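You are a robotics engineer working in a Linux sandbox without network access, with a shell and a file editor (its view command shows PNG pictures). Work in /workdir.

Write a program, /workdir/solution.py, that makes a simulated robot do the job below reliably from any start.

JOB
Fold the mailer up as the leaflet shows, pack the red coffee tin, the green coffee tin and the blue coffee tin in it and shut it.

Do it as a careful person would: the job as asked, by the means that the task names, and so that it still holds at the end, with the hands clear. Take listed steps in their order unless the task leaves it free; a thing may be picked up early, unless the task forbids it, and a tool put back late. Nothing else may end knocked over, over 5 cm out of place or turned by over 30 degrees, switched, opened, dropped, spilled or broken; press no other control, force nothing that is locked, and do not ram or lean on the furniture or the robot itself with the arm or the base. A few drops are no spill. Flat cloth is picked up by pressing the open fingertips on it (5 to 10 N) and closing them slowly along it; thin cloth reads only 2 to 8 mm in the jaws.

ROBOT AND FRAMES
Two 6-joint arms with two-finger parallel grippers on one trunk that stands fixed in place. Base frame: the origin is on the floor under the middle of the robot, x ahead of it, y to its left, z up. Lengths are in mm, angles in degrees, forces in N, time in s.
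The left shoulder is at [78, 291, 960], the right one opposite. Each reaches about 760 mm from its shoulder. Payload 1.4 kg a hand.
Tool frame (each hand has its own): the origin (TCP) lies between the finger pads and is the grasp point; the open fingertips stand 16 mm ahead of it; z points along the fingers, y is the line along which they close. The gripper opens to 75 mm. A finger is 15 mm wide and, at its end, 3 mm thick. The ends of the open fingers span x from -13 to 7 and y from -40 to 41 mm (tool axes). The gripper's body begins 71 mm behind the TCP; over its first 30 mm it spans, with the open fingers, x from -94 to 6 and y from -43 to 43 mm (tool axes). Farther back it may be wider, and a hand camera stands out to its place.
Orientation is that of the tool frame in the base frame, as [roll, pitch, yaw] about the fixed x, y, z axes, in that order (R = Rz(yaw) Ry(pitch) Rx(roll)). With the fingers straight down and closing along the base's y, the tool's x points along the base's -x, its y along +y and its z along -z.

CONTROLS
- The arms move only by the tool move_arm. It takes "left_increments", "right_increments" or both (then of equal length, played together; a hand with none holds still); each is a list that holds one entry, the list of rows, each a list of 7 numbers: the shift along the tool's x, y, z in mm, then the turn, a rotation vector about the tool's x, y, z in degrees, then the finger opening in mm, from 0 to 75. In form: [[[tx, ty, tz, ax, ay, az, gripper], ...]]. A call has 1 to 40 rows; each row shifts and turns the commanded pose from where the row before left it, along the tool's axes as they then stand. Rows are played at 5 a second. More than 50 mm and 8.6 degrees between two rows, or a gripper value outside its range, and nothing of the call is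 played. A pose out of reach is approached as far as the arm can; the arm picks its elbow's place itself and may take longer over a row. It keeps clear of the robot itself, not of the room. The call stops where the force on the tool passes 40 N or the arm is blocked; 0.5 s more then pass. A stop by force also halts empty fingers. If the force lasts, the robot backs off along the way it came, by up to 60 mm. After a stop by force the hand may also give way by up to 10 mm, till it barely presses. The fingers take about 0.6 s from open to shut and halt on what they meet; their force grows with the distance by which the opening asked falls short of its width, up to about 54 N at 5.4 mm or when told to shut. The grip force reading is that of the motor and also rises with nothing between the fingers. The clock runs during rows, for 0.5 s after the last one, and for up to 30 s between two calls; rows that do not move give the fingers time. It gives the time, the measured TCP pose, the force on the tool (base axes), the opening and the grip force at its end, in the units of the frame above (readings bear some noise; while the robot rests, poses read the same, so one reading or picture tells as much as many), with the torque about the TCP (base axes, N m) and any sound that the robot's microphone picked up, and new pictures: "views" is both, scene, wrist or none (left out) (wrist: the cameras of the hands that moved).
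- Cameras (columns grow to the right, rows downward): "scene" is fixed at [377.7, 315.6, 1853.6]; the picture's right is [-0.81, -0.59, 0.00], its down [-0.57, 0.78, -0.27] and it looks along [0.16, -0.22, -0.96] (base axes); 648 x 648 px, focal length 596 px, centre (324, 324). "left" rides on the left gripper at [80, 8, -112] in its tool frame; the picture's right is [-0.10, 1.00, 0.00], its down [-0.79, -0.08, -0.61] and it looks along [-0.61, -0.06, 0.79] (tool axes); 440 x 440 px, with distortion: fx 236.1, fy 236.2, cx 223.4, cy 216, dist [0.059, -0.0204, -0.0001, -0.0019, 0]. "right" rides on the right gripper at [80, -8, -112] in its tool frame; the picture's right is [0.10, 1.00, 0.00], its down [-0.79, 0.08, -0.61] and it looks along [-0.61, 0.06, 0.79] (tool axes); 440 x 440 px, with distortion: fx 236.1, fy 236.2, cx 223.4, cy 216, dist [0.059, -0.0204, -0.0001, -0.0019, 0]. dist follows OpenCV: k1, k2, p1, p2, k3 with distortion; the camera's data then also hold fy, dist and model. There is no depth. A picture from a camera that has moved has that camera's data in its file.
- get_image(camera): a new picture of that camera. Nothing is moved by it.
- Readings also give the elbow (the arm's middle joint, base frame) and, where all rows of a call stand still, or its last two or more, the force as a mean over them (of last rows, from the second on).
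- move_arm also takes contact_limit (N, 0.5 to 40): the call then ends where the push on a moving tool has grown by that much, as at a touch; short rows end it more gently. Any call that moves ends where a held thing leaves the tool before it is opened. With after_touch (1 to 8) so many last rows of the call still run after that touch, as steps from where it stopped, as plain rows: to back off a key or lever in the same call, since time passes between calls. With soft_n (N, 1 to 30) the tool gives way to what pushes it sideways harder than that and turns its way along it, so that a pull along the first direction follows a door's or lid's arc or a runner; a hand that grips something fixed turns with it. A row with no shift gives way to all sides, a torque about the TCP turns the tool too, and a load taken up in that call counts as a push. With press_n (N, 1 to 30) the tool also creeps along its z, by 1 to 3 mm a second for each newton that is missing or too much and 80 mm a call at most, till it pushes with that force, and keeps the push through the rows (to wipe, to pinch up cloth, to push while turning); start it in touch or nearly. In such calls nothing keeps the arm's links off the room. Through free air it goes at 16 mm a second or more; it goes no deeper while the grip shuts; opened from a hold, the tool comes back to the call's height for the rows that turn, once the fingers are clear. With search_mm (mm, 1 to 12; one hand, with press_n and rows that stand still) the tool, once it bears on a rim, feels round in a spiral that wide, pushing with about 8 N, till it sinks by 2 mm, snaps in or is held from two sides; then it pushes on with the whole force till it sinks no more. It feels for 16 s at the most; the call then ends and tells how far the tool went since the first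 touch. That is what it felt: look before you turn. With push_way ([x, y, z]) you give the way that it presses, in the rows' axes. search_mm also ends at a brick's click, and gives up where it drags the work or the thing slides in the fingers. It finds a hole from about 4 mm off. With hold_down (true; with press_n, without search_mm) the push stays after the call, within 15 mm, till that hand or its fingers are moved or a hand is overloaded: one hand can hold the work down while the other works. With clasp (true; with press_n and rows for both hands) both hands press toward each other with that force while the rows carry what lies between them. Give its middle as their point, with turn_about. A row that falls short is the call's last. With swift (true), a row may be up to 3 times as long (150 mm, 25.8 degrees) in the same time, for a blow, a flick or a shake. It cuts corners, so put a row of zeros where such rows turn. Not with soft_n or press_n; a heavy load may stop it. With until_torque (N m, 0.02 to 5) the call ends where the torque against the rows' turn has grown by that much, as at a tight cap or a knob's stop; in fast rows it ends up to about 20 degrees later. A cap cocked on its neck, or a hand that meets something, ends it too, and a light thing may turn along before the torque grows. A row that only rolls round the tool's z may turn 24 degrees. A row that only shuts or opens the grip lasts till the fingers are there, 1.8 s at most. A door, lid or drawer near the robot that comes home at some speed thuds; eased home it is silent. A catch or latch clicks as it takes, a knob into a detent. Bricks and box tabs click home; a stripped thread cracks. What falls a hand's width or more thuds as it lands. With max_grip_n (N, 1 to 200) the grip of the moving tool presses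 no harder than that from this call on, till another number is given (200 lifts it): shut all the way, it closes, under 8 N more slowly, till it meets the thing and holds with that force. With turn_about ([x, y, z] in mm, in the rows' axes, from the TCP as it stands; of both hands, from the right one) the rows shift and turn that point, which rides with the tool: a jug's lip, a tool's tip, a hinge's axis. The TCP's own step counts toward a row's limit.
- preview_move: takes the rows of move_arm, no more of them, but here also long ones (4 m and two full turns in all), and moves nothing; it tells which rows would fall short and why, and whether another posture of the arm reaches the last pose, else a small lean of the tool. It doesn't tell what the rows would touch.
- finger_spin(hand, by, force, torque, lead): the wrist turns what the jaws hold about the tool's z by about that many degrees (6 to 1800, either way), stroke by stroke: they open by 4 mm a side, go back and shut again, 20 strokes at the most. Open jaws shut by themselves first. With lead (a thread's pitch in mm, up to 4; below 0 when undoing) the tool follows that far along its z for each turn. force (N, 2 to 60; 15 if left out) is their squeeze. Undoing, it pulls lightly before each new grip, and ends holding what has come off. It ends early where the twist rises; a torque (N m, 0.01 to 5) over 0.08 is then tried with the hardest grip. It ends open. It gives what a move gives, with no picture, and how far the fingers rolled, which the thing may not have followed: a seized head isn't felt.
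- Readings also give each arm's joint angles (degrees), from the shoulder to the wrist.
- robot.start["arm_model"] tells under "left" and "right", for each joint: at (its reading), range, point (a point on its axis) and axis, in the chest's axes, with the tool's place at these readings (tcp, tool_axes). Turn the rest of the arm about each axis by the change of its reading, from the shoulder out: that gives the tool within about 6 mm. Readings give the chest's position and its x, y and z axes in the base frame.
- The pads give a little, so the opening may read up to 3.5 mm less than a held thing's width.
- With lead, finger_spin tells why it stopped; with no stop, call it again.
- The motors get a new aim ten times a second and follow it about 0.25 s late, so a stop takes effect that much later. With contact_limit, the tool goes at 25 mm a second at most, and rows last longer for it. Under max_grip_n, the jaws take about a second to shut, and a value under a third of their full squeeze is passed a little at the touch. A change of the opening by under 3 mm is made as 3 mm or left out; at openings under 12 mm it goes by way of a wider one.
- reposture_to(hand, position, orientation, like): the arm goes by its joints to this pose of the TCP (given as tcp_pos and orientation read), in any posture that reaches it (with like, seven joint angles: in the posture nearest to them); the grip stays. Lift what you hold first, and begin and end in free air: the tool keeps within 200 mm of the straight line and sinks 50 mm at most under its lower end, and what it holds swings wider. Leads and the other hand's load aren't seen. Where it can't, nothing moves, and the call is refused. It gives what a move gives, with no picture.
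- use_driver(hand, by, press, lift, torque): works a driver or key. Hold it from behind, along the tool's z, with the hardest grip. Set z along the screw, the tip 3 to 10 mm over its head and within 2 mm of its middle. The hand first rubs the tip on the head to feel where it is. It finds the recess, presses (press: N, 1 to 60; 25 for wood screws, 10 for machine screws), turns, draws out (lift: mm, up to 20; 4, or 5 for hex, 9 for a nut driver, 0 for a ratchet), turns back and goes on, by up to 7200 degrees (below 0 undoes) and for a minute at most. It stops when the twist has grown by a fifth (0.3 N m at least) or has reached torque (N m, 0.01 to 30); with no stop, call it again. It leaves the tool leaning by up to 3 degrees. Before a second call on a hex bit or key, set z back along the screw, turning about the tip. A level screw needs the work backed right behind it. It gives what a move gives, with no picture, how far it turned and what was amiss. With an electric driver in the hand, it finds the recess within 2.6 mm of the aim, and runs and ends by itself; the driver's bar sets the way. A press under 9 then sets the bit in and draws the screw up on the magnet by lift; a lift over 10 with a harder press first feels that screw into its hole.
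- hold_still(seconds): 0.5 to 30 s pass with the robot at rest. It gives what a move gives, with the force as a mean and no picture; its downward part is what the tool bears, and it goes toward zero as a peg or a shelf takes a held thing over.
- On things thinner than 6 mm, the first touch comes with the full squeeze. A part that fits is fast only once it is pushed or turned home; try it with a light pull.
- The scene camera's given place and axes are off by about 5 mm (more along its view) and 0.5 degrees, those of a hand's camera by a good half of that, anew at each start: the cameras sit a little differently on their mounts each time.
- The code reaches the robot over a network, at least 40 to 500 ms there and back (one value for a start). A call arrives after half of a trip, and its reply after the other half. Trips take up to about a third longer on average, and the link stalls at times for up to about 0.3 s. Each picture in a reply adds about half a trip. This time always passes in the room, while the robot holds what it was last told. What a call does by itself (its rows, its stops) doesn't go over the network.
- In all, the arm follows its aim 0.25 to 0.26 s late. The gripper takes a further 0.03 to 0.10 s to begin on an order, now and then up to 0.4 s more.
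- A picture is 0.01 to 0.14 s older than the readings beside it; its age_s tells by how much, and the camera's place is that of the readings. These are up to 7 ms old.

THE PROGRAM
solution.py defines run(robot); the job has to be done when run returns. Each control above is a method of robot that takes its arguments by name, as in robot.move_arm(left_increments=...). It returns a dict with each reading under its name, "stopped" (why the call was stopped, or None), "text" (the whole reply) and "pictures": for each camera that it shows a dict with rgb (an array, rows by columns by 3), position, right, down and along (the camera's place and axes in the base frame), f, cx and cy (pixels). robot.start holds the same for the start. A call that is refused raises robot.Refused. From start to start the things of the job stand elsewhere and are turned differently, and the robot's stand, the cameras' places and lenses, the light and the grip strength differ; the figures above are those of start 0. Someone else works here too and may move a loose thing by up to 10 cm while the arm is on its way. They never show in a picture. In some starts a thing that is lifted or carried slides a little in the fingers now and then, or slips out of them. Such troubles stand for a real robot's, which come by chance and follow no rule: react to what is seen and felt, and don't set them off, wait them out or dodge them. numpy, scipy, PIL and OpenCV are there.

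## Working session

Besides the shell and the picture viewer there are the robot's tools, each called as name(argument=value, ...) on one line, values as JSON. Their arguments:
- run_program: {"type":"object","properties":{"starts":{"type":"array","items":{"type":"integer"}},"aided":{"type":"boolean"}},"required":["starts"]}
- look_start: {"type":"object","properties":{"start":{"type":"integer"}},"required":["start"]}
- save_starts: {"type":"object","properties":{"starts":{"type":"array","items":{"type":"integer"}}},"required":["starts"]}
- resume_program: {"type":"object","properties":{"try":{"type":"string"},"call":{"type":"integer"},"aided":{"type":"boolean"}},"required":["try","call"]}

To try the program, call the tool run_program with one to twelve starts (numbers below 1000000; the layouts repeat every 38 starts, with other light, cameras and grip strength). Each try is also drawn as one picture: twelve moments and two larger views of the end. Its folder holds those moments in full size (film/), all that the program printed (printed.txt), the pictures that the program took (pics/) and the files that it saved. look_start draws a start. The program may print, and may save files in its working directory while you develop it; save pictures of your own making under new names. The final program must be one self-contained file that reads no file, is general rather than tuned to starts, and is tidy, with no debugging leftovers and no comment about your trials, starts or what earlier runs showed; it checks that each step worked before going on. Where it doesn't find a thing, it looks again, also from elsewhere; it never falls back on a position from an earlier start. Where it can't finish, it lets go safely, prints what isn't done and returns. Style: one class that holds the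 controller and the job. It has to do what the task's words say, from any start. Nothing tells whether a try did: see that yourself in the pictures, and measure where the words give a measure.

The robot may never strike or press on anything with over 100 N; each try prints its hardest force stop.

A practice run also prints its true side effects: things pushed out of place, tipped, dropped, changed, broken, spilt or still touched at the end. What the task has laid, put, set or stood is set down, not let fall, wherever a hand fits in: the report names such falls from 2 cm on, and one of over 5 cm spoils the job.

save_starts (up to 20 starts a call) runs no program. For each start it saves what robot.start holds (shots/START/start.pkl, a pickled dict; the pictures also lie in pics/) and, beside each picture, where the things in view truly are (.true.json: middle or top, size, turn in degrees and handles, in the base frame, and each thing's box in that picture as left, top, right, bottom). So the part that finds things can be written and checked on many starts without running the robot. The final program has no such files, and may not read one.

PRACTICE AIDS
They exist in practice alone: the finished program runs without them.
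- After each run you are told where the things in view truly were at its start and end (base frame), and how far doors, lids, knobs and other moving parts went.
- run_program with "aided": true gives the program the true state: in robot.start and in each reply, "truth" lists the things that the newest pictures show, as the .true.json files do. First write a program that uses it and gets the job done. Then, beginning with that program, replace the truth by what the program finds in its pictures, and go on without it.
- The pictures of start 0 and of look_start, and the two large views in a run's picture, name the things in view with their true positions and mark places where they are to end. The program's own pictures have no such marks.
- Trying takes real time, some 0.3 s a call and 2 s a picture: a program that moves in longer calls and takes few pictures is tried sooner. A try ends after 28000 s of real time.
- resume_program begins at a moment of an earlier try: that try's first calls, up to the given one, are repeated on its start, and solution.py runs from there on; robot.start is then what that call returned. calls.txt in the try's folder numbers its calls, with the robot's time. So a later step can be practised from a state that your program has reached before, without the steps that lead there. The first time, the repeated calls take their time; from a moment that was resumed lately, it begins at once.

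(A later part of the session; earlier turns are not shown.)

```bash
cd /workdir && cat p/a_geometry.py p/b_vision.py
```

```text
"""Fold a roll-end mailer, pack three coffee tins in it and shut it.

Lengths are in mm and angles in degrees. The mailer's frame lies on the table under the
middle of its floor, with x to its right, y toward the lid and z up.
"""
import re
from collections import Counter, namedtuple
from functools import cache, partial

import cv2
import numpy as np
from numpy.linalg import inv, norm
from scipy import ndimage
from scipy.optimize import least_squares
from scipy.spatial.transform import Rotation

HANDS = ('left', 'right')
SIDE = {'left': -1, 'right': 1}
OTHER = {'left': 'right', 'right': 'left'}
X, Y, Z = np.eye(3)
TABLE = 740.0


# ---------------------------------------------------------------- poses

def sin(a):
    return np.sin(np.radians(a))


def cos(a):
    return np.cos(np.radians(a))


def unit(v):
    v = np.asarray(v, float)
    return v / np.maximum(norm(v, axis=-1, keepdims=True), 1e-9)


def dot(a, b):
    return (a * b).sum(-1)


def rot(axis, angle):
    return cv2.Rodrigues(unit(axis) * np.radians(angle))[0]


def axes(z, x):
    """The orientation with this z axis and an x axis as near to x as can be."""
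    z = unit(z)
    x = unit(x - z * dot(x, z))
    return np.column_stack([x, np.cross(z, x), z])


def pose(p=(0, 0, 0), R=np.eye(3)):
    T = np.eye(4)
    T[:3, :3], T[:3, 3] = R, p
    return T


def shift(x, y, z):
    return pose([x, y, z])


def motion(six):
    """The pose of a shift and a rotation vector."""
    return pose(six[:3], rot(six[3:], norm(six[3:])))


def twist(T):
    """The shift and the rotation vector of a pose."""
    return np.r_[T[:3, 3], Rotation.from_matrix(T[:3, :3]).as_rotvec(degrees=True)]


def about(p, axis, angle):
    R = rot(axis, angle)
    return pose(p - R @ p, R)


def carry(T, points):
    return np.asarray(points, float) @ T[:3, :3].T + T[:3, 3]


def on_table(x, y, yaw):
    return pose([x, y, TABLE], rot(Z, yaw))


def angle_of(y, x):
    return np.degrees(np.arctan2(y, x))


def place_of(T):
    return np.array([T[0, 3], T[1, 3], angle_of(T[1, 0], T[0, 0])])


def outside(polygon, points):
    """About how far points lie outside a convex polygon; below 0 inside it."""
    normals = unit(np.roll(polygon, -1, 0) - polygon)[:, ::-1] * [1, -1]
    normals *= np.sign(dot(polygon - polygon.mean(0), normals))[:, None]
    return (points @ normals.T - dot(polygon, normals)).max(-1)


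# ---------------------------------------------------------------- the mailer

Panel = namedtuple('Panel', 'parent hinge out outline')
HALF_CARD = 1.5


def make_panels():
    """The blank: each panel with the one it hangs on, its crease and its flat outline."""
    panels = {}

    def add(name, parent, hinge, out, outline):
        outline = np.array([[*p, HALF_CARD] for p in outline])
        if np.cross(outline[1] - outline[0], outline[2] - outline[1])[2] < 0:
            outline = outline[::-1]
        panels[name] = Panel(parent, np.array([*hinge, HALF_CARD]), np.array([*out, 0.]), outline)

    def band(half, a, b):
        return [(-half, a), (half, a), (half, b), (-half, b)]

    add('floor', None, (0, 0), (0, 0), band(108.3, -66.5, 66.5))
    add('front', 'floor', (0, -66.5), (0, -1), band(105, -128.7, -66.5))
    add('back', 'floor', (0, 66.5), (0, 1), band(105, 66.5, 129.5))
    add('lid', 'back', (0, 129.5), (0, 1), band(97.2, 129.5, 256.5))
    edge = [(92, 256.5), (92, 295), (86, 308), (73, 313.5)]
    add('tuck', 'lid', (0, 256.5), (0, 1), edge + [(-x, y) for x, y in edge[::-1]])
    for hand, s in SIDE.items():
        def add_side(name, parent, outline, f=1):
            add(f'{hand} {name}', parent, (s * outline[0][0], 0), (s, 0),
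                [(s * x, f * y) for x, y in outline])

        ear = [(105, 69), (166, 69), (166, 112), (143, 124.5), (105, 127)]
        add_side('front ear', 'front', ear, -1)
        add_side('back ear', 'back', ear)
        add_side('wall', 'floor', [(108.3, -66), (171.4, -66), (171.4, 66), (108.3, 66)])
        add_side('top', f'{hand} wall', [(171.4, -62.5), (178.2, -62.5), (178.2, 62.5), (171.4, 62.5)])
        add_side('inner', f'{hand} top', [(178.2, -62.5), (238, -60), (238, 60), (178.2, 62.5)])
        add_side('wing', 'lid', [(97.2, 130.5), (112, 137), (130, 153), (143, 172), (150, 188),
                                 (150, 232), (97.2, 251)])
    return panels


PANELS = make_panels()
NAMES = list(PANELS)


def panel_frames(fold):
    """Where each panel is taken by the angles of the creases."""
    frames = {'floor': np.eye(4)}
    for name, p in list(PANELS.items())[1:]:
        frames[name] = frames[p.parent]
        if fold.get(name):
            frames[name] = frames[name] @ about(p.hinge, [p.out[1], -p.out[0], 0], fold[name])
    return np.array(list(frames.values()))


def make_marks(step=10):
    """Points on the cut edges, creases and slots: place, way out, panel, panel beyond, is cut."""
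    lines = []
    for name, p in PANELS.items():
        for a, b in zip(p.outline, np.roll(p.outline, -1, 0)):
            out = np.cross(unit(b - a), Z)
            joined = [k for k, c in PANELS.items() if name in (k, c.parent) and c.parent
                      and abs(dot(c.out, out)) > .99 and abs(dot(a - c.hinge, c.out)) < .1]
            if not joined:
                lines.append((a, b, out, name, name, True))
            elif joined == [name]:
                lines.append((a, b, out, name, p.parent, False))
    for s in (-1, 1):
        for f in (-1, 1):
            a, b = np.array([[s * 101.3, f * y, HALF_CARD] for y in (24, 47)])
            lines.append((a, b, X, 'floor', 'floor', False))
    marks = [(a + (b - a) * (i + .5) / n, out, NAMES.index(own), NAMES.index(beyond), cut)
             for a, b, out, own, beyond, cut in lines if norm(b - a) > 14
             for n in [round(norm(b - a) / step)] for i in range(n)]
    return [np.array(column) for column in zip(*marks)]


MARK_AT, MARK_OUT, MARK_PANEL, MARK_BEYOND, MARK_CUT = make_marks()
OUTLINES = np.array([np.resize(p.outline, (8, 3)) for p in PANELS.values()])
OUTWARD = np.array([np.resize(np.cross(unit(np.roll(p.outline, -1, 0) - p.outline), Z), (8, 3))
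                    for p in PANELS.values()])


def card_distance(fold, points):
    """The least distance between points and the mailer folded thus."""
    frames = panel_frames(fold)
    p = (points - frames[:, None, :3, 3]) @ frames[:, :3, :3]
    beside = (p @ OUTWARD.transpose(0, 2, 1) - dot(OUTLINES, OUTWARD)[:, None]).max(2)
    return np.hypot(np.maximum(beside, 0), p[..., 2] - HALF_CARD).min() - HALF_CARD


def mark_points(frames, index=slice(None)):
    T = frames[MARK_PANEL[index]]
    return dot(T[:, :3, :3], MARK_AT[index, None]) + T[:, :3, 3]


# ---------------------------------------------------------------- seeing the mailer

STEP, RIM, LINE = range(3)   # any sharp change; flat card against wood; a thin dark line
Edges = namedtuple('Edges', 'index at lift along out kind')


def camera_pose(picture):
    u, _, v = np.linalg.svd(np.column_stack([picture['right'], picture['down'], picture['along']]))
    return pose(picture['position'], u @ v)


def project(picture, camera, points):
    c = (points - camera[:3, 3]) @ camera[:3, :3]
    x, y = (np.clip(c[..., i] / np.maximum(c[..., 2], 1), -1.5, 1.5) for i in (0, 1))
    if 'dist' in picture:
        k1, k2, p1, p2, k3 = picture['dist']
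        r = np.minimum(x * x + y * y, 2)
        g = 1 + r * (k1 + r * (k2 + r * k3))
        x, y = x * g + 2 * p1 * x * y + p2 * (r + 2 * x * x), y * g + p1 * (r + 2 * y * y) + 2 * p2 * x * y
    return np.stack([picture['f'] * x + picture['cx'] - .5,
                     picture.get('fy', picture['f']) * y + picture['cy'] - .5], -1)


def sample(image, pixels):
    q = pixels.reshape(len(pixels), -1, 2).astype(np.float32)
    return cv2.remap(image, q, None, cv2.INTER_LINEAR).reshape(*pixels.shape[:-1], -1)


def with_layers(picture):
    """Adds log brightness, log red over blue, and a mask of what is brown as wood and card are."""
    rgb = cv2.GaussianBlur(picture['rgb'].astype(np.float32), (0, 0), .6) + 4
    light, tint = np.log(rgb.sum(2)), np.log(rgb[..., 0] / rgb[..., 2])
    brown = (cv2.GaussianBlur(tint, (0, 0), 1.2) > .25) & (rgb.sum(2) > 90)
    brown = cv2.morphologyEx(brown.astype(np.uint8), cv2.MORPH_CLOSE, np.ones((7, 7), np.uint8))
    brown = cv2.erode(brown, np.ones((5, 5), np.uint8), borderValue=0)
    return dict(picture, layers=np.dstack([light, tint, brown.astype(np.float32)]))


def card_before(frames, eye, points):
    """How far before each point the eye's ray meets each panel; -inf where it misses."""
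    R, origin = frames[:, :3, :3], frames[:, None, :3, 3]
    e, p = (eye - origin) @ R, (points - origin) @ R
    t = (HALF_CARD - e[..., 2]) / (p[..., 2] - e[..., 2] + 1e-9)
    hit = e + t[..., None] * (p - e)
    inside = (hit @ OUTWARD.transpose(0, 2, 1) < dot(OUTLINES, OUTWARD)[:, None] + .5).all(2)
    return np.where(inside & (t > 0), (1 - t) * norm(points - eye, axis=1), -np.inf)


def visible_edges(fold, eye):
    """The marks that an eye sees of the mailer folded thus, and what each should look like."""
    frames = panel_frames(fold)
    at = mark_points(frames)
    out = dot(frames[MARK_PANEL, :3, :3], MARK_OUT[:, None])
    face, beyond = frames[MARK_PANEL, :3, 2], frames[MARK_BEYOND, :3, 2]
    along, sight = np.cross(face, out), unit(eye - at)
    seen = (card_before(frames, eye, at).max(0) < 2) & (abs(dot(along, sight)) < .85)
    past = card_before(frames, eye, at + 4 * out)
    slit = MARK_CUT & (abs(past) < 1).any(0)
    rim = MARK_CUT & np.isinf(past).all(0) & (face[:, 2] > .995) & (at[:, 2] < 15)
    crease = ~MARK_CUT & (dot(face, beyond) > cos(30))
    face, beyond = (n * np.sign(dot(n, sight))[:, None] for n in (face, beyond))
    lift = HALF_CARD * (face + beyond) / np.maximum(1 + dot(face, beyond), 1)[:, None]
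    lift[MARK_CUT & ~rim & ~slit & (dot(out, sight) > 0)] = 0
    lift[slit] += HALF_CARD * out[slit]
    for hand in HANDS:
        for name, way in (('top', 1), ('inner', -1)):   # these two creases show as one band
            twin = crease & (MARK_PANEL == NAMES.index(f'{hand} {name}'))
            lift[twin] -= 3.4 * way * out[twin]
    kind = np.select([slit | crease, rim], [LINE, RIM], STEP)
    return Edges(np.nonzero(seen)[0], *(a[seen] for a in (at, lift, along, out, kind)))


def edge_answers(picture, camera, edges, reach):
    """How well each mark is matched at offsets across it (NaN where it is covered).

    Also gives the offsets, the marks' pixels, and the pixels per mm across them.
    """
    at = edges.at + edges.lift
    pixel = project(picture, camera, at)
    along = project(picture, camera, at + edges.along) - pixel
    across = unit(along[:, ::-1] * [1, -1])
    across *= np.where(dot(project(picture, camera, at + edges.out) - pixel, across) < 0, -1, 1)[:, None]
    across *= picture['f'] / np.maximum((at - camera[:3, 3]) @ camera[:3, 2], 50)[:, None]
    offsets = np.arange(-reach - 8, reach + 8.1, .5)
    grid = (pixel[:, None, None] + across[:, None, None] * offsets[:, None, None]
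            + along[:, None, None] * np.linspace(-4, 4, 7)[:, None])
    light, tint, brown = np.moveaxis(sample(picture['layers'], grid).mean(2), -1, 0)
    smooth = ndimage.gaussian_filter1d
    rim = smooth(tint, 3, order=1) * 62
    step = np.sqrt(smooth((smooth(light, 2, order=1) * 30) ** 2 + (rim * .6) ** 2, 3))
    line = smooth(light, 4, order=2) * 420
    answer = np.choose(edges.kind[:, None], [step, rim, line])
    answer[ndimage.minimum_filter1d(brown, 17) < .99] = np.nan
    return answer[:, 16:-16], offsets[16:-16], pixel, across


def evidence(picture, camera, fold, slack=1.5):
    """How much the picture speaks for the mailer folded thus, and how many marks it could show.

    Marks that fall on the same line in the picture share one vote.
    """
    edges = visible_edges(fold, camera[:3, 3])
    answer, _, pixel, across = edge_answers(picture, camera, edges, slack)
    votes, scale = 2 * np.clip(answer.max(1), 0, 1) - .6, norm(across, axis=1)[:, None]
    way = unit(across)
    off, on = (abs(v @ pixel.T - dot(v, pixel)[:, None]) / scale for v in (way, way[:, ::-1] * [1, -1]))
    i, j = np.nonzero((off < 10) & (on < 10))
    overlap = np.exp(-.5 * (off[i, j] / (2 + slack)) ** 2) * (1 - on[i, j] / 10) * dot(way[i], way[j]) ** 2
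    return np.nansum(votes / np.bincount(i, overlap)), max(np.isfinite(votes).sum(), .7 * len(votes))


def search_place(picture, camera, fold, reach, turns, cell=2.):
    """The shift and turn along the table that best lay the mailer's low edges on the picture."""
    eye, r = camera[:3, 3], int(reach / cell)
    middle = r + int(380 / cell)
    ticks = np.arange(-middle, middle + 1) * cell
    plane = np.stack(np.broadcast_arrays(ticks, ticks[:, None], 3.), -1)
    light, tint, brown = np.moveaxis(sample(picture['layers'], project(picture, camera, plane)), -1, 0)
    brown = ndimage.minimum_filter(brown, 5) > .99

    def slope(layer, *order):
        return ndimage.gaussian_filter(layer, 2.4 / cell, order=order) / cell ** sum(order)

    tx, ty, lx, ly = slope(tint, 0, 1), slope(tint, 1, 0), slope(light, 0, 1), slope(light, 1, 0)
    lxx, lxy, lyy = slope(light, 0, 2), slope(light, 1, 1), slope(light, 2, 0)
    maps = {}

    def answers(kind, sector):
        if (kind, sector) not in maps:
            c, s = cos(sector * 22.5), sin(sector * 22.5)
            rim = (c * tx + s * ty) * 45
            a = (np.hypot((c * lx + s * ly) * 22, rim * .6) if kind == STEP else
                 rim if kind == RIM else np.maximum((c * c * lxx + 2 * c * s * lxy + s * s * lyy) * 150, 0))
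            a = np.where(brown, np.clip(a, -1, 1) - .25 * (kind != RIM), 0).astype(np.float32)
            maps[kind, sector] = cv2.GaussianBlur(a, (0, 0), 1)
        return maps[kind, sector]

    def onto_plane(points):
        return (eye + (points - eye) * (eye[2] - 3) / (eye[2] - points[:, 2:]))[:, :2]

    edges = visible_edges(fold, eye)
    low = edges.at[:, 2] < 80
    best = (-np.inf,)
    for turn in turns:
        at, along, out = (a[low] @ rot(Z, turn).T for a in (edges.at + edges.lift, edges.along, edges.out))
        spot = onto_plane(at)
        across = (onto_plane(at + along) - spot)[:, ::-1] * [1, -1]
        across *= np.where(dot(across, out[:, :2]) < 0, -1, 1)[:, None]
        sectors = np.round(np.degrees(np.arctan2(across[:, 1], across[:, 0])) / 22.5).astype(int) % 16
        cells = np.clip(np.round(spot / cell).astype(int) + middle, r, 2 * middle - r)
        total = sum(answers(k, s)[j - r:j + r + 1, i - r:i + r + 1]
                    for k, s, (i, j) in zip(edges.kind[low], sectors, cells))
        j, i = np.unravel_index(total.argmax(), total.shape)
        best = max(best, (total[j, i], (i - r) * cell, (j - r) * cell, turn))
    return pose([best[1], best[2], 0], rot(Z, best[3]))


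def fit_edges(picture, model, spread, start=None, reaches=(10, 7, 5, 3, 3)):
    """Fits the numbers x of model(x) -> (camera, fold) to the picture; spread is their prior.

    Gives them with their covariance and the count of marks that agree.
    """
    x = np.zeros(len(spread)) if start is None else np.array(start, float)
    prior = np.diag(1. / np.square(spread))
    weight, agree = prior, 0
    for reach in reaches:
        camera, fold = model(x)
        edges = visible_edges(fold, camera[:3, 3])
        answer, offsets, pixel, across = edge_answers(picture, camera, edges, reach)
        answer = np.nan_to_num(answer)
        rows = np.arange(len(answer))
        peak = np.clip(((np.clip(answer, 0, 1.5) + .05 * answer) * np.exp(-.5 * (offsets / reach) ** 2)).argmax(1),
                       1, len(offsets) - 2)
        a, b, c = (answer[rows, peak + k] for k in (-1, 0, 1))
        found = offsets[peak] + .5 * np.clip(.5 * (a - c) / np.minimum(a - 2 * b + c, -1e-6), -2, 2)
        trust = np.clip(b, 0, 1) ** 2 * (b > .3) * (abs(found) < reach - .5)
        gap = found * norm(across, axis=1)

        def moved(dx):
            camera, fold = model(x + dx)
            points = mark_points(panel_frames(fold), edges.index) + edges.lift
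            return dot(project(picture, camera, points) - pixel, unit(across))

        J = np.array([moved(dx) / .01 for dx in np.eye(len(x)) * .01]).T
        dx, scale = np.zeros(len(x)), max(.7, reach / 4)
        for _ in range(8):
            w = trust / (1 + ((gap - J @ dx) / scale) ** 2)
            weight = J.T * w @ J + prior
            dx = np.linalg.solve(weight, J.T * w @ gap - prior @ x)
        x, agree = x + dx, int(((abs(gap - J @ dx) < 1) & (trust > 0)).sum())
    return x, inv(weight), agree


def fit_camera(picture, camera, spread):
    """The camera's true pose over the flat blank, from a near guess."""
    x, covariance, agree = fit_edges(picture, lambda x: (camera @ motion(x), {}), spread)
    return camera @ motion(x), covariance, agree


def search_creases(picture, camera, fold, doubt):
    """Tries each doubtful crease through its angles, from the floor outward."""
    fold, expected = dict(fold), fold
    for name in NAMES:
        if doubt.get(name, 0) > 4:
            span = 4 * doubt[name]
            step = 1.5 if name in ('back', 'lid') else 3
            angles = np.unique(np.clip(expected[name] + np.arange(-span, span + .1, step), -70, 140))
            scores = [evidence(picture, camera, {**fold, name: a}, 3)[0] - ((a - expected[name]) / doubt[name]) ** 2 for a in angles]
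            fold[name] = angles[np.argmax(scores)]
    return fold


def fit_mailer(picture, camera, place, fold, doubt, reach):
    """The mailer's place and creases, from a guess and the doubt about each crease.

    Also gives the share of the marks that agree, and the sum of their votes.
    """
    names = list(doubt)
    place = place @ search_place(picture, inv(place) @ camera, fold, reach, np.arange(-reach / 6, reach / 6 + 1, 2))

    def model(x):
        return (inv(place @ pose([x[0], x[1], 0], rot(Z, x[2]))) @ camera,
                {**fold, **{k: fold[k] + a for k, a in zip(names, x[3:])}})

    spread = np.r_[10, 10, 3, [doubt[k] for k in names]]
    x = np.zeros(len(spread))
    for reaches in ((7, 5), (5, 4, 3, 3)):
        view, guess = model(x)
        guess = search_creases(picture, view, guess, doubt)
        x[3:] = [guess[k] - fold[k] for k in names]
        x, _, agree = fit_edges(picture, model, spread, x, reaches)
    view, found = model(x)
    score, shown = evidence(picture, view, found)
    return camera @ inv(view), found, agree / shown, score
```

```bash
cd /workdir && cat p/c_things.py p/d_arms.py
```

```text
# ---------------------------------------------------------------- seeing the other things

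TIN_RADIUS, TIN_HEIGHT, BOARD_HEIGHT = 27.5, 37., 10.
COLOURS = ('red', 'green', 'blue')
WORKTOP = np.arange(180, 800, 1.5), np.arange(-560, 420, 1.5)   # where tins are looked for


def tin_distance(top, points):
    return np.hypot(np.maximum(norm(points[..., :2] - top[:2], axis=-1) - TIN_RADIUS, 0),
                    np.maximum(points[..., 2] - top[2], 0))


def top_view(picture, camera, xs, ys, z):
    """The log colours that the picture shows on a level plane; 0 outside it."""
    rgb = cv2.GaussianBlur(picture['rgb'].astype(np.float32), (0, 0), .7) + 4
    plane = np.stack(np.broadcast_arrays(xs[:, None], ys, TABLE + z), -1)
    return sample(np.log(rgb), project(picture, camera, plane))


def paint_of(view):
    """How much each spot of a view looks like the red, the green and the blue paint."""
    r, g, b = np.moveaxis(view, -1, 0)
    signs = np.array([np.minimum((r - g) - 1.3 * (g - b) - .1, r - b), np.minimum(g - r, g - b) - .03, b - r - .2])
    return np.clip(8 * signs + .5, 0, 1) * (view.max(2) > 3)


def find_lids(picture, camera, xs, ys, z, count):
    """The likeliest tins with their lids at height z, each as (score, place, colour)."""
    cell = xs[1] - xs[0]
    ticks = np.arange(-int(36 / cell), int(36 / cell) + 1) * cell
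    radius, bearing = np.hypot(ticks, ticks[:, None]), np.arctan2(ticks, ticks[:, None])
    top, foot = (top_view(picture, camera, xs, ys, level) for level in (z, z - TIN_HEIGHT))
    glare = np.log(np.median(picture['rgb'][..., 0]) + 4.)

    def painted(view):
        r, g, b = np.moveaxis(view, -1, 0)
        pale = np.maximum((r - g) - 1.3 * (g - b) - .1, np.minimum(b - glare, b - r + .3))
        return np.maximum(paint_of(view).max(0), np.clip(8 * pale + .5, 0, 1) * (view.max(2) > 3))

    def mean(layer, weights):
        return cv2.filter2D(layer.astype(np.float32), -1, (weights / weights.sum()).astype(np.float32))

    dx, dy = (ndimage.gaussian_filter(top.min(2), 1.2 / cell, order=o) / cell for o in ((1, 0), (0, 1)))
    ring = np.exp(-.5 * ((radius - TIN_RADIUS + 2) / 2) ** 2)
    rim = [mean(np.minimum(10 * abs(dx * np.cos(a) + dy * np.sin(a)), 1), ring * (np.cos(bearing - a) > cos(15)))
           for a in np.arange(12) * np.pi / 6]
    rim = np.sort(rim, 0)[:10].mean(0)
    score = (.6 * mean(painted(top), radius < 23) + .2 * mean(painted(foot), radius < 23)
             - .7 * mean(painted(top), abs(radius - 33) < 2) + .6 * rim)
    grid, eye = np.stack(np.broadcast_arrays(xs[:, None], ys), -1), camera[:3, 3]
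    lids = []
    for _ in range(count):
        near = norm(grid - grid.reshape(-1, 2)[score.argmax()], axis=-1)
        place = grid.reshape(-1, 2)[np.where(near < 5, rim + .5 * score, -9).argmax()]
        colour = np.median(top[near < 22], 0)
        lids.append((score.max(), place, colour - colour.mean()))
        for depth in (0, TIN_HEIGHT):
            shown = place + (eye[:2] - place) * depth / (eye[2] - TABLE - z + depth)
            score[norm(grid - shown, axis=-1) < (50 if depth == 0 else 25)] = -9
    return lids


def draw_tin(eye, middle, lid, plane, ticks):
    """Where a tin shows paint that faces up, bare metal, and upright faces, on a level plane round a point."""
    ring = np.array([(cos(a), sin(a), 0) for a in range(0, 360, 15)]) @ axes(lid, X + Z).T
    half, front = TIN_HEIGHT / 2, np.sign(dot(eye - middle, lid))
    parts = ([(3, -half, half), (1, half)] if lid[2] else
             [(1, -half, 10), (2, 10, half)][::int(front)] + [(3, front * half)] * bool(abs(dot(eye - middle, lid)) > half))
    canvas = np.zeros((len(ticks), len(ticks)), np.uint8)
    for kind, *ends in parts:
        points = np.concatenate([middle + end * lid + TIN_RADIUS * ring for end in ends])
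        points = eye + (points - eye) * (eye[2] - plane[2]) / (eye[2] - points[:, 2:]) - plane
        cv2.fillConvexPoly(canvas, cv2.convexHull(np.round(points[:, 1::-1] - ticks[0]).astype(np.int32)), kind)
    return (canvas[..., None] == [1, 2, 3]).astype(np.float32)


def fit_tin(picture, camera, place, level, colour):
    """The tin near this place, on its side or upright: score, its top, and the way to its lid."""
    near, ticks = np.r_[place, TABLE + level + TIN_RADIUS], np.arange(-115, 115.1)
    view = top_view(picture, camera, near[0] + ticks, near[1] + ticks, level + TIN_RADIUS)
    paint, tint, light = paint_of(view)[COLOURS.index(colour)], abs(view[..., 0] - view[..., 2]), view.mean(2)
    metal = np.clip(2.5 - 3 * tint / (np.median(tint) + .01), 0, 1) * (1 - paint)
    dark = np.clip(3 * (np.median(light) - light) - .6, 0, 1)
    layers = np.dstack([2 * paint - 1, 1.5 * metal - paint - .2, np.maximum(paint, dark) - .3])
    layers = (layers * (light > 0)[..., None]).astype(np.float32)
    fits = []
    for lid in [Z] + [np.array([cos(a), sin(a), 0]) for a in range(0, 360, 6)]:
        half = TIN_HEIGHT / 2 if lid[2] else TIN_RADIUS
        middle = near + (half - TIN_RADIUS) * Z
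        drawn = draw_tin(camera[:3, 3], middle, lid, near, ticks[30:-30])
        match = cv2.matchTemplate(layers, drawn, cv2.TM_CCORR)
        off = np.array(np.unravel_index(match.argmax(), match.shape)) - 30
        fits.append((match.max(), match.max() / max(drawn.sum(), 1), middle + [*off, half], lid))
    return max(fits, key=lambda fit: fit[0])[1:]


def find_fallen(picture, camera, colour):
    """The best fit of a tin to the patches of its colour, as if it rested on the board."""
    xs, ys = WORKTOP
    paint = paint_of(top_view(picture, camera, xs, ys, BOARD_HEIGHT + TIN_RADIUS))[COLOURS.index(colour)]
    blob = ndimage.gaussian_filter(paint, 8) - ndimage.gaussian_filter(paint, 20)
    i, j = np.nonzero(blob == ndimage.maximum_filter(blob, 35))
    return max((fit_tin(picture, camera, [xs[i[k]], ys[j[k]]], BOARD_HEIGHT, colour)
                for k in np.argsort(-blob[i, j])[:5]), key=lambda fit: fit[0])


def find_leaflet(picture, camera):
    """The outline of the white stand behind the mailer, as it shows on the table, or None."""
    xs, ys = np.arange(300, 1000, 4.), np.arange(-400, 700, 4.)
    view = top_view(picture, camera, xs, ys, 0)
    tint, light = view[..., 0] - view[..., 2], view.mean(2)
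    table = (xs[:, None] < 650) & (light > 0)
    white = (tint < .4 * np.median(tint[table])) & (light > np.median(light[table]) - .3) & (xs[:, None] > 600)
    white = ndimage.binary_closing(ndimage.binary_opening(white, iterations=2), iterations=2)
    labels, count = ndimage.label(white)
    if not count:
        return None
    i, j = np.nonzero(labels == 1 + np.bincount(labels[white] - 1).argmax())
    hull = cv2.convexHull(np.column_stack([xs[i], ys[j]]).astype(np.float32))[:, 0]
    corners = cv2.approxPolyDP(hull, 4, True)[:, 0].astype(float)
    return corners if len(corners) > 2 else None


def find_fingertip(picture, guess):
    """The middle of the last bit of the dark finger whose end lies near this pixel, or None."""
    x0, y0 = int(guess[0]) - 22, int(guess[1]) - 20
    grey = picture['rgb'][y0:y0 + 46, x0:x0 + 45].astype(np.float32).sum(2)
    dark, bright = np.percentile(grey[-8:], 10), np.median(grey[:8])
    square = np.ones((3, 3))
    labels, _ = ndimage.label(ndimage.binary_opening(grey < dark + .4 * (bright - dark), square), square)
    foot = labels[-2][labels[-2] > 0]
    if bright < 2 * dark + 30 or not len(foot):
        return None
    finger = labels == np.bincount(foot).argmax()
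    top = finger.any(1).argmax()
    near = ndimage.binary_dilation(finger, square, 2)
    around, core = ndimage.binary_dilation(near, square, 2) & ~near, ndimage.binary_erosion(finger, square)
    around[top + 8:], core[top + 10:] = False, False
    if not 4 <= top <= 34 or not core.any():
        return None
    dark, bright = np.median(grey[core]), np.median(grey[around])
    cover = np.clip((bright - grey) / max(bright - dark, 1), 0, 1) * near
    rows = np.arange(47)
    depth = np.interp(45 * (picture['f'] / 236) ** 2, np.r_[0, np.cumsum(cover.sum(1))] + rows * 1e-6, rows)
    return np.array([x0, y0]) + ndimage.center_of_mass(np.clip(depth - rows[:-1], 0, 1)[:, None] * cover)[::-1]


# ---------------------------------------------------------------- the arms

TIP = np.array([2.5, 0, 14])                           # the end of the shut fingers, tool frame
STIFFNESS = np.array([300, 380, 220, 13, 13.5, 10.])   # of the joints, N m / rad
FLEX = .13                                             # give that the joints' readings miss
UPPER_ARM, FOREARM, ELBOW_BEND = 264., 252.2, 13.77
BULK = np.array([[86, 0, -120, 32], [-44, 0, -166, 40], [-4, 43, -53, 38], [-4, -43, -53, 38], [-78, 48, -60, 34],
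                 [-78, -48, -60, 34], [0, 33, 5, 28], [0, -33, 5, 28.]])   # balls round a hand
RAISE = np.array([0, -1, 1 / 3, 0, 0, 0])              # the joints' motion that lifts a hand
NOTHING = np.zeros((0, 3))
Way = namedtuple('Way', 'pose grip force at', defaults=(None, None, None, TIP))


def shoulder(hand):
    return np.array([60., -300. * SIDE[hand], 960.])


def bearings(azimuth):
    zero = np.zeros_like(azimuth)
    return np.stack([cos(azimuth), sin(azimuth), zero], -1), np.stack([-sin(azimuth), cos(azimuth), zero], -1)


def solve_arm(hand, T):
    """The joint angles for tool poses in the base frame, and how far the arm is stretched."""
    x, z = T[..., :3, 0], T[..., :3, 2]
    wrist = T[..., :3, 3] - 166.5 * z - 44 * x - shoulder(hand)
    azimuth = angle_of(wrist[..., 1], wrist[..., 0])
    radial, across = bearings(azimuth)
    pitch = angle_of(dot(z, radial), z[..., 2]) % 360
    link = radial * sin(pitch)[..., None] + Z * cos(pitch)[..., None]
    r, h = dot(wrist - 73.9 * link, radial) - 20, (wrist - 73.9 * link)[..., 2]
    stretch = np.hypot(r, h)
    elbow = np.degrees(np.arccos(np.clip(
        (stretch ** 2 - UPPER_ARM ** 2 - FOREARM ** 2) / (2 * UPPER_ARM * FOREARM), -1, 1)))
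    q2 = angle_of(r, h) - angle_of(FOREARM * sin(elbow), UPPER_ARM + FOREARM * cos(elbow))
    q3 = elbow + ELBOW_BEND
    q5 = np.degrees(np.arcsin(np.clip(dot(z, across), -1, 1)))
    x0 = np.cross(across, link)
    return np.stack([azimuth, q2, q3, pitch - q2 - q3, q5, angle_of(dot(x, np.cross(z, x0)), dot(x, x0))], -1), stretch


def joints(hand, T):
    return solve_arm(hand, T)[0]


def arm_chain(hand, q):
    """The points from shoulder to wrist, and the tool's pose, for joint angles."""
    _, q2, q3, q4, q5, q6 = np.moveaxis(q[..., None], -2, 0)
    radial, across = bearings(q[..., 0])
    upper, fore, link = (radial * sin(a) + Z * cos(a) for a in (q2, q2 + q3 - ELBOW_BEND, q2 + q3 + q4))
    chain = np.cumsum([shoulder(hand) + 20 * radial, UPPER_ARM * upper, FOREARM * fore, 73.9 * link], 0)
    z, x0 = link * cos(q5) + across * sin(q5), np.cross(across, link)
    x = x0 * cos(q6) + np.cross(z, x0) * sin(q6)
    T = np.tile(np.eye(4), (*z.shape[:-1], 1, 1))
    T[..., :3, :] = np.stack([x, np.cross(z, x), z, chain[-1] + 166.5 * z + 44 * x], -1)
    return chain, T


def tool_at(hand, q):
    return arm_chain(hand, q)[1]


def reach_margin(hand, T, offsets):
    """About how many mm tool poses keep from the arm's limits and from the robot's trunk."""
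    q, stretch = solve_arm(hand, T)
    T = tool_at(hand, q - offsets)
    balls = T[..., :3, :3] @ BULK[:, :3].T + T[..., :3, 3:]
    trunk = np.hypot(np.maximum(balls[..., 0, :] - 150, 0), np.maximum(balls[..., 2, :] - 850, 0)) - BULK[:, 3]
    wrist = T[..., :3, 3] - 166.5 * T[..., :3, 2] - 44 * T[..., :3, 0]
    chest = np.hypot(np.maximum(wrist[..., 0] - 60, 0), np.maximum(abs(wrist[..., 1]) - 200, 0)) - 115
    spare = 3 * ([118, 175, 88, 88, 118] - abs(q - offsets)[..., 1:])
    return np.min([trunk.min(-1), chest, spare.min(-1), UPPER_ARM + FOREARM - stretch], 0)


def joint_lead(hand, q, force, at):
    """How far the soft joints must be led for the tool point to push with this force."""
    J = np.array([carry(tool_at(hand, q + d), at) - carry(tool_at(hand, q), at) for d in np.eye(6) * .01])
    return np.degrees(J / 1000 / np.radians(.01) @ force / STIFFNESS) * (1 + FLEX)


def digging(hand, T, way):
    """How much harder the fingertip presses down for each newton that holds it back along this way."""
    q = joints(hand, T)
    along, up = (carry(tool_at(hand, q + joint_lead(hand, q, f, TIP)), TIP)[2] - carry(T, TIP)[2] for f in (way, Z))
    return along / up


@cache
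def hand_points(hand, grip):
    """Points on the fingers, the gripper's body, the camera and the wrist, tool frame."""
    points = []
    for z in np.arange(14, -72, -7.):
        back = np.interp(-z, [-16, 0, 24, 39, 48, 50], [-3, -20, -40, -60, -85, -94])
        thick = np.interp(14 - z, [0, 20, 40, 65, 85], [2.75, 6, 11, 21, 24])
        for x in np.linspace(back, 7, max(2, int((7 - back) / 14))):
            y = min(grip / 2 + (thick if x > -45 else min(thick, 10)), max(43, grip / 2 + 3))
            points += [(x, y, z), (x, -y, z)]
    points += [(x, y, z) for x in np.linspace(-94, 6, 6) for y in (-43, 0, 43) for z in (-71, -101)]
    points += [(85 + x, y - 8 * SIDE[hand], z - 122) for x in (-17, 17) for y in (-15, 15) for z in (-17, 17)]
    points += [(x, 0, -118) for x in range(0, 70, 15)]
    points += [(33 * cos(a) - 44, 33 * sin(a), z) for a in range(0, 360, 45) for z in (-125, -165, -195)]
    return np.array(points)


def arm_points(hand, T):
    """Points on the wrist motor, which juts out sideways, and under the forearm, base frame."""
    q = joints(hand, T)
    (_, elbow, bend, wrist), across = arm_chain(hand, q)[0], bearings(q[0])[1]
    out = unit(np.cross(T[:3, 2], across))
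    ring = np.arange(0, 360, 45)[:, None]
    motor = [wrist + out * length + 28 * (across * cos(ring) + np.cross(out, across) * sin(ring)) for length in (50, 78)]
    under = unit(np.cross(across, bend - elbow))
    return np.concatenate(motor + [p + 42 * (across * cos(ring) + under * sin(ring)) for p in np.linspace(elbow, bend, 6)])


def tip_at(p, R, at=TIP):
    """The tool pose that puts a tool point at p."""
    return pose(np.asarray(p, float) - R @ at, R)


def across_jaws(hand, lean, yaw=0, ahead=0):
    """Leaning in from the hand's own side, camera toward the robot, jaws closing across the mailer."""
    s = SIDE[hand]
    return rot(X, ahead) @ rot(Z, -s * yaw) @ axes([-s * sin(lean), 0, -cos(lean)], -Y)


def along_jaws(hand, lean, ahead=0, yaw=0):
    """Leaning in from the hand's own side, camera outward, jaws closing from front to back."""
    s = SIDE[hand]
    return rot(Z, -s * yaw) @ rot(X, ahead) @ axes([-s * sin(lean), 0, -cos(lean)], s * X)


def leaning(azimuth, lean, spin=0):
    """Leaning out along an azimuth with the camera behind, then spun about the fingers."""
    return rot(Z, azimuth) @ axes([sin(lean), 0, -cos(lean)], -X) @ rot(Z, spin)
```

```bash
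cd /workdir && cat p/e_control.py
```

```text
# ---------------------------------------------------------------- the controller and the job

SPOTS = {'red': (-56, -14), 'green': (56, -14), 'blue': (0, 7)}   # where the tins go in the mailer
EDGES = {'right inner': (238, 0), 'front': (-55, -128.7), 'left inner': (-238, 0), 'left wing': (-150, 195)}
EARS = [name for name in NAMES if name.endswith('ear')]
TRIES = 7
PARKS = (45, 70, 20, -50)   # how far an arm may be swung outward to clear the view
LOCKED = {'wall': 90, 'top': 81, 'inner': 98, 'front ear': 90, 'back ear': 90}
SLIGHT = {'lid': 20, 'tuck': 12, 'left wing': 10, 'right wing': 10}   # less than this springs back
SHUT = {'lid': 90, 'tuck': 89}
STATIONS = np.array([(x, y, yaw) for x in range(330, 491, 10) for y in range(0, 301, 10)
                     for yaw in range(-110, -54, 5)], float)


class Packer:
    """Looks, does the first step that is still to be done, and looks again.

    Poses given to go and travel are in the mailer's frame. A step that goes wrong raises
    RuntimeError and is tried again; LookupError means that the job cannot go on.
    """

    def __init__(self, robot):
        self.robot, self.reply = robot, robot.start
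        self.offsets = {h: np.zeros(6) for h in HANDS}      # true less read joint angles
        self.mounts = {h: np.eye(4) for h in HANDS}         # true against given camera poses
        self.command = {h: self.reading(h) for h in HANDS}  # what the robot was told
        self.target = dict(self.command)                    # where the tool should truly be
        self.lead = {h: np.zeros(6) for h in HANDS}
        self.grip = {h: 75. for h in HANDS}
        self.refused = {h: [] for h in HANDS}               # poses past which an arm did not get
        self.held = NOTHING                                 # points on a carried tin, tool frame
        self.clicks = 0
        self.camera = camera_pose(robot.start['pictures']['scene'])
        self.picture = None
        self.place = on_table(400, 120, -90)
        self.fold = dict.fromkeys(NAMES[1:], 0.)
        self.doubt = {}                                     # about what the last step has left
        self.maybe = []                                     # what else it may have left
        self.done = set()                                   # what is done but hardly shows
        self.attempts, self.attempt = Counter(), 0
        self.tins, self.packed = {}, {}                     # loose: base frame; packed: mailer's frame
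        self.board, self.leaflet = None, None
        self.nearest = 0.                                   # the mailer's least x for the table's edge
        self.rehearsal, self.stages = None, {}

    # ------------------------------------------------------------ moving

    def reading(self, hand):
        R = Rotation.from_euler('xyz', self.reply[f'{hand}_orientation'], degrees=True).as_matrix()
        return pose(self.reply[f'{hand}_tcp_pos'], R)

    def true_joints(self, hand):
        q = joints(hand, self.reading(hand))
        return q + self.offsets[hand] - FLEX * (joints(hand, self.command[hand]) - q)

    def now(self, hand):
        if self.rehearsal is not None:
            return self.aim(hand)
        return inv(self.place) @ tool_at(hand, self.true_joints(hand))

    def aim(self, hand):
        return inv(self.place) @ self.target[hand]

    def reach(self, hand, T):
        refused = [norm((T - A) * [50, 50, 50, 1], axis=(-2, -1)) - 20 for A in self.refused[hand]]
        return np.min([reach_margin(hand, T, self.offsets[hand]), *refused], 0)

    def width(self, hand):
        return self.reply[f'{hand}_grip_width']

    def load(self, hand):
        """The force and the torque on the tool, in the mailer's axes."""
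        force = self.reply.get(f'{hand}_mean force', self.reply[f'{hand}_contact_force'])
        return force @ self.place[:3, :3], self.reply[f'{hand}_torque'] @ self.place[:3, :3]

    def check(self, fine, trouble):
        if not fine and self.rehearsal is None:
            raise RuntimeError(trouble)

    def settle(self, hand):
        """Takes the place where the tool is as the one it was told."""
        self.command[hand], self.lead[hand] = self.reading(hand), np.zeros(6)
        self.target[hand] = tool_at(hand, self.true_joints(hand))

    def rows_to(self, ways, step, turn, by_joints):
        """The rows, equally many for each hand, that lead on to these ways."""
        legs, count = {}, 1
        for hand, way in ways.items():
            start = self.target[hand]
            end = start if way.pose is None else self.place @ way.pose
            lead = self.lead[hand] if way.pose is None else np.zeros(6)
            if way.force is not None:
                lead = joint_lead(hand, joints(hand, end), self.place[:3, :3] @ way.force, way.at)
            if way.grip is not None:
                self.grip[hand] = float(np.clip(way.grip, 0, 75))
            legs[hand] = start, end, lead

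        def commands(hand, n):
            start, end, lead = legs[hand]
            first, last, whole = joints(hand, start), joints(hand, end), twist(inv(start) @ end)
            return [self.command[hand]] + [
                tool_at(hand, (first + (last - first) * t if by_joints else joints(hand, start @ motion(whole * t)))
                        - self.offsets[hand] + self.lead[hand] + (lead - self.lead[hand]) * t)
                for t in np.arange(1, n + 1) / n]

        while True:
            chains = {hand: commands(hand, count) for hand in legs}
            rows = {hand: [twist(inv(a) @ b) for a, b in zip(c, c[1:])] for hand, c in chains.items()}
            longest = max(max(norm(r[:3]) / step, norm(r[3:]) / turn) for rs in rows.values() for r in rs)
            if longest < 1.15:
                break
            self.check(count < 200, 'no smooth way for the arm')
            count = int(np.ceil(count * longest))
        for hand, (_, end, lead) in legs.items():
            self.command[hand], self.target[hand], self.lead[hand] = chains[hand][-1], end, lead
        return {hand: [[*map(float, r), self.grip[hand]] for r in rs] for hand, rs in rows.items()}

    def go(self, plan, step=30, turn=7, rest=0, by_joints=False, holding=False, **options):
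        """Leads each hand of the plan through its ways (or plain poses), in rows of about step mm."""
        plan = {hand: [w if isinstance(w, Way) else Way(w) for w in ways] for hand, ways in plan.items()}
        if self.rehearsal is not None:
            for hand, ways in plan.items():
                for way in ways:
                    before = self.aim(hand)
                    self.grip[hand] = self.grip[hand] if way.grip is None else way.grip
                    self.target[hand] = self.target[hand] if way.pose is None else self.place @ way.pose
                    self.rehearsal.append((hand, self.aim(hand) if by_joints else before, self.aim(hand),
                                           self.grip[hand]))
            return
        rows, ends = {hand: [] for hand in plan}, []
        for k in range(max(map(len, plan.values()))):
            leg = self.rows_to({h: ways[min(k, len(ways) - 1)] for h, ways in plan.items()}, step, turn, by_joints)
            for hand in plan:
                rows[hand] += leg[hand]
            ends.append(len(rows[hand]))
        for hand in plan:
            rows[hand] += [[0.] * 6 + [self.grip[hand]]] * rest
        views = options.pop('views', 'none')
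        for first in range(0, ends[-1] + rest, 40):
            shown = {'views': views} if first + 40 >= ends[-1] + rest and views != 'none' else {}
            self.reply = self.robot.move_arm(
                **{f'{hand}_increments': [rows[hand][first:first + 40]] for hand in plan}, **options, **shown)
            self.clicks += str(self.reply.get('heard')).count('click')
            stopped = self.reply['stopped']
            if stopped or 'out of reach' in self.reply['text']:
                slipped = bool(stopped) and 'left the tool' in stopped
                for hand in HANDS if stopped and not slipped else plan:
                    self.settle(hand)
                    if re.search(f'{hand} hand out of reach(?!.*other arm)', self.reply['text']):
                        self.refused[hand].append(self.target[hand])
                self.check(slipped and not holding, stopped or 'out of reach')
                row = re.search(r'row (\d+)', stopped)
                k = np.searchsorted(ends, first + int(row.group(1))) if row else 0
                self.go({hand: ways[min(k, len(ways) - 1):] for hand, ways in plan.items()},
                        step, turn, rest, by_joints, views=views, **options)
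                return

    def keep_off(self, points, but=None):
        """How far each point (base frame) keeps from the loose tins, their board and the leaflet."""
        flat, height = points[..., :2], points[..., 2] - TABLE
        gaps = [tin_distance(top, points) for colour, top in self.tins.items() if colour != but]
        if self.board is not None:
            gaps.append(np.hypot(np.maximum(outside(self.board, flat), 0), np.maximum(height - BOARD_HEIGHT, 0)))
        if self.leaflet is not None:
            gaps.append(outside(self.leaflet, flat - height[..., None] * [.3, 0]))
        return np.min(gaps + [np.full(height.shape, 999.)], 0)

    def room(self, hand, T, grip=0, tips=0, place=None, but=None):
        """The least of a pose's reach margin and its hand's distance to things; tips mm are left out."""
        place = self.place if place is None else place
        points = hand_points(hand, grip)
        T = place @ T
        points = np.r_[carry(T, points[points[:, 2] <= 14 - tips]), carry(T, self.held), arm_points(hand, T)]
        near = carry(inv(place), points)
        return min(self.reach(hand, T), self.keep_off(points, but).min(), near[:, 2].min(),
                   card_distance(self.fold, near),
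                   *(tin_distance([*spot, TIN_HEIGHT + 3], near).min() for spot in self.packed.values()))

    def raised(self, hand, T, by):
        """The pose that the tool has after the arm is swung up at the shoulder."""
        return inv(self.place) @ tool_at(hand, joints(hand, self.place @ T) + by * RAISE)

    def route(self, hand, T, grip, wanted):
        """Poses that lead by the joints to T with room to spare, or with as much as there is."""
        if self.rehearsal is not None:
            return [T]
        ends = np.array([self.aim(hand), T])
        first, last = joints(hand, self.place @ ends)
        least = np.array([self.room(hand, A, grip) for A in ends]) - 3

        def pose_at(q):
            return inv(self.place) @ tool_at(hand, q)

        def spare(vias):
            """The least room beyond what is wanted, which is less near the two ends."""
            q = [first, *vias, last]
            poses = [pose_at(a + (b - a) * t) for a, b in zip(q, q[1:])
                     for t in np.linspace(1, 0, 4 + int(abs(b - a).max() / 6), False)]
            return min(self.room(hand, A, grip) - min(wanted, *least + .1 * norm(ends[:, :3, 3] - A[:3, 3], axis=1))
                       for A in poses)

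        rng, best = np.random.default_rng(0), (-np.inf, None)
        lifts = ((0, 0), (0, 12), (12, 0), (12, 12), (0, 26), (26, 0), (26, 26), (40, 40))
        for k in range(120):
            vias = ([first, last] + np.outer(lifts[k], RAISE) if k < len(lifts) else
                    best[1] + rng.normal(0, (4, 8, 14)[k % 3], (2, 6)) * (rng.random((2, 1)) < .7))
            best = max(best, (spare(vias), vias), key=lambda c: c[0])
            if best[0] >= (0 if k < len(lifts) - 1 else -4):
                break
        return [*map(pose_at, best[1]), T]

    def travel(self, plan, grip=0, wanted=25, **options):
        """Takes each hand of the plan through free air to its pose."""
        self.go({hand: [Way(A, grip) for A in self.route(hand, T, round(self.width(hand)) if grip is None else grip, wanted)]
                 for hand, T in plan.items()}, by_joints=True, **options)

    def park(self, azimuths=PARKS[:1]):
        """Raises the hands to where the arms hide the least of the work from the scene camera."""
        eye = self.camera[:3, 3]
        work = np.array([*carry(self.place, mark_points(panel_frames(self.fold))[::4]), *self.tins.values()])
        if not self.tins:
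            work = np.array([(x, y, TABLE) for x in range(250, 700, 60) for y in range(-400, 450, 60)])
        sight = unit(work - eye)

        def hidden(hand, q):
            chain, T = arm_chain(hand, q)
            chain = np.r_[chain, carry(T, [[-44, 0, -90], [0, 0, 0], [85, 0, -122]])]
            body = np.linspace(chain[:-1], chain[1:], 5).reshape(-1, 3) - eye
            return np.clip(85 - norm(np.cross(body[:, None], sight), axis=-1).min(0), 0, 40).sum()

        postures = {hand: min((np.array([-SIDE[hand] * a, 5, 90, 80, 0, 0.]) for a in azimuths if a > 0 or hand == 'left'),
                              key=partial(hidden, hand)) for hand in HANDS}
        try:
            for hands in (['right'], ['left']) if postures['left'][0] < 0 else (HANDS,):
                self.travel({hand: inv(self.place) @ tool_at(hand, postures[hand]) for hand in hands}, None, max_grip_n=200)
        except RuntimeError as trouble:
            print(f'parking: {trouble}')
            self.let_go()
        for hand in HANDS[::-1]:
            self.reposture(hand, postures[hand])

    def reposture(self, hand, true):
        """Goes to these true joint angles by an absolute command, which ends the drift of the increments."""
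        q, s = true - self.offsets[hand], SIDE[hand]
        T = tool_at(hand, q)
        try:
            self.reply = self.robot.reposture_to(
                hand=hand, position=T[:3, 3].tolist(),
                orientation=Rotation.from_matrix(T[:3, :3]).as_euler('xyz', degrees=True).tolist(),
                like=np.array([s * q[0], q[1], 0, q[2], q[3], 90 - s * q[4], s * q[5]]).tolist())
        except self.robot.Refused as trouble:
            print(f'parking: {trouble}')
        else:
            self.command[hand], self.target[hand], self.lead[hand] = T, tool_at(hand, true), np.zeros(6)

    def let_go(self):
        """Eases off, opens the fingers a little and backs both hands out of the work."""
        self.held = NOTHING
        waiting = list(HANDS)
        for hand in HANDS * 2:
            T = self.now(hand)
            gripping = self.width(hand) > self.grip[hand] + 1.5
            grip = min(self.width(hand) + 20, 75) if gripping else self.grip[hand]
            if hand in waiting and (gripping or self.room(hand, T, grip) < 35):
                ways = [T @ shift(0, 0, -80), shift(0, 0, 80) @ T, shift(0, 0, 50) @ T @ shift(0, 0, -50),
                        self.raised(hand, T, 14)]
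                out = max(ways, key=lambda A: min(self.room(hand, A, grip), 40) + A[2, 3] / 50)
                try:
                    self.go({hand: [Way(T, grip), T, T, out]}, step=15, by_joints=True, max_grip_n=200)
                    waiting.remove(hand)
                except RuntimeError as trouble:
                    print(f'backing the {hand} hand out: {trouble}')
```

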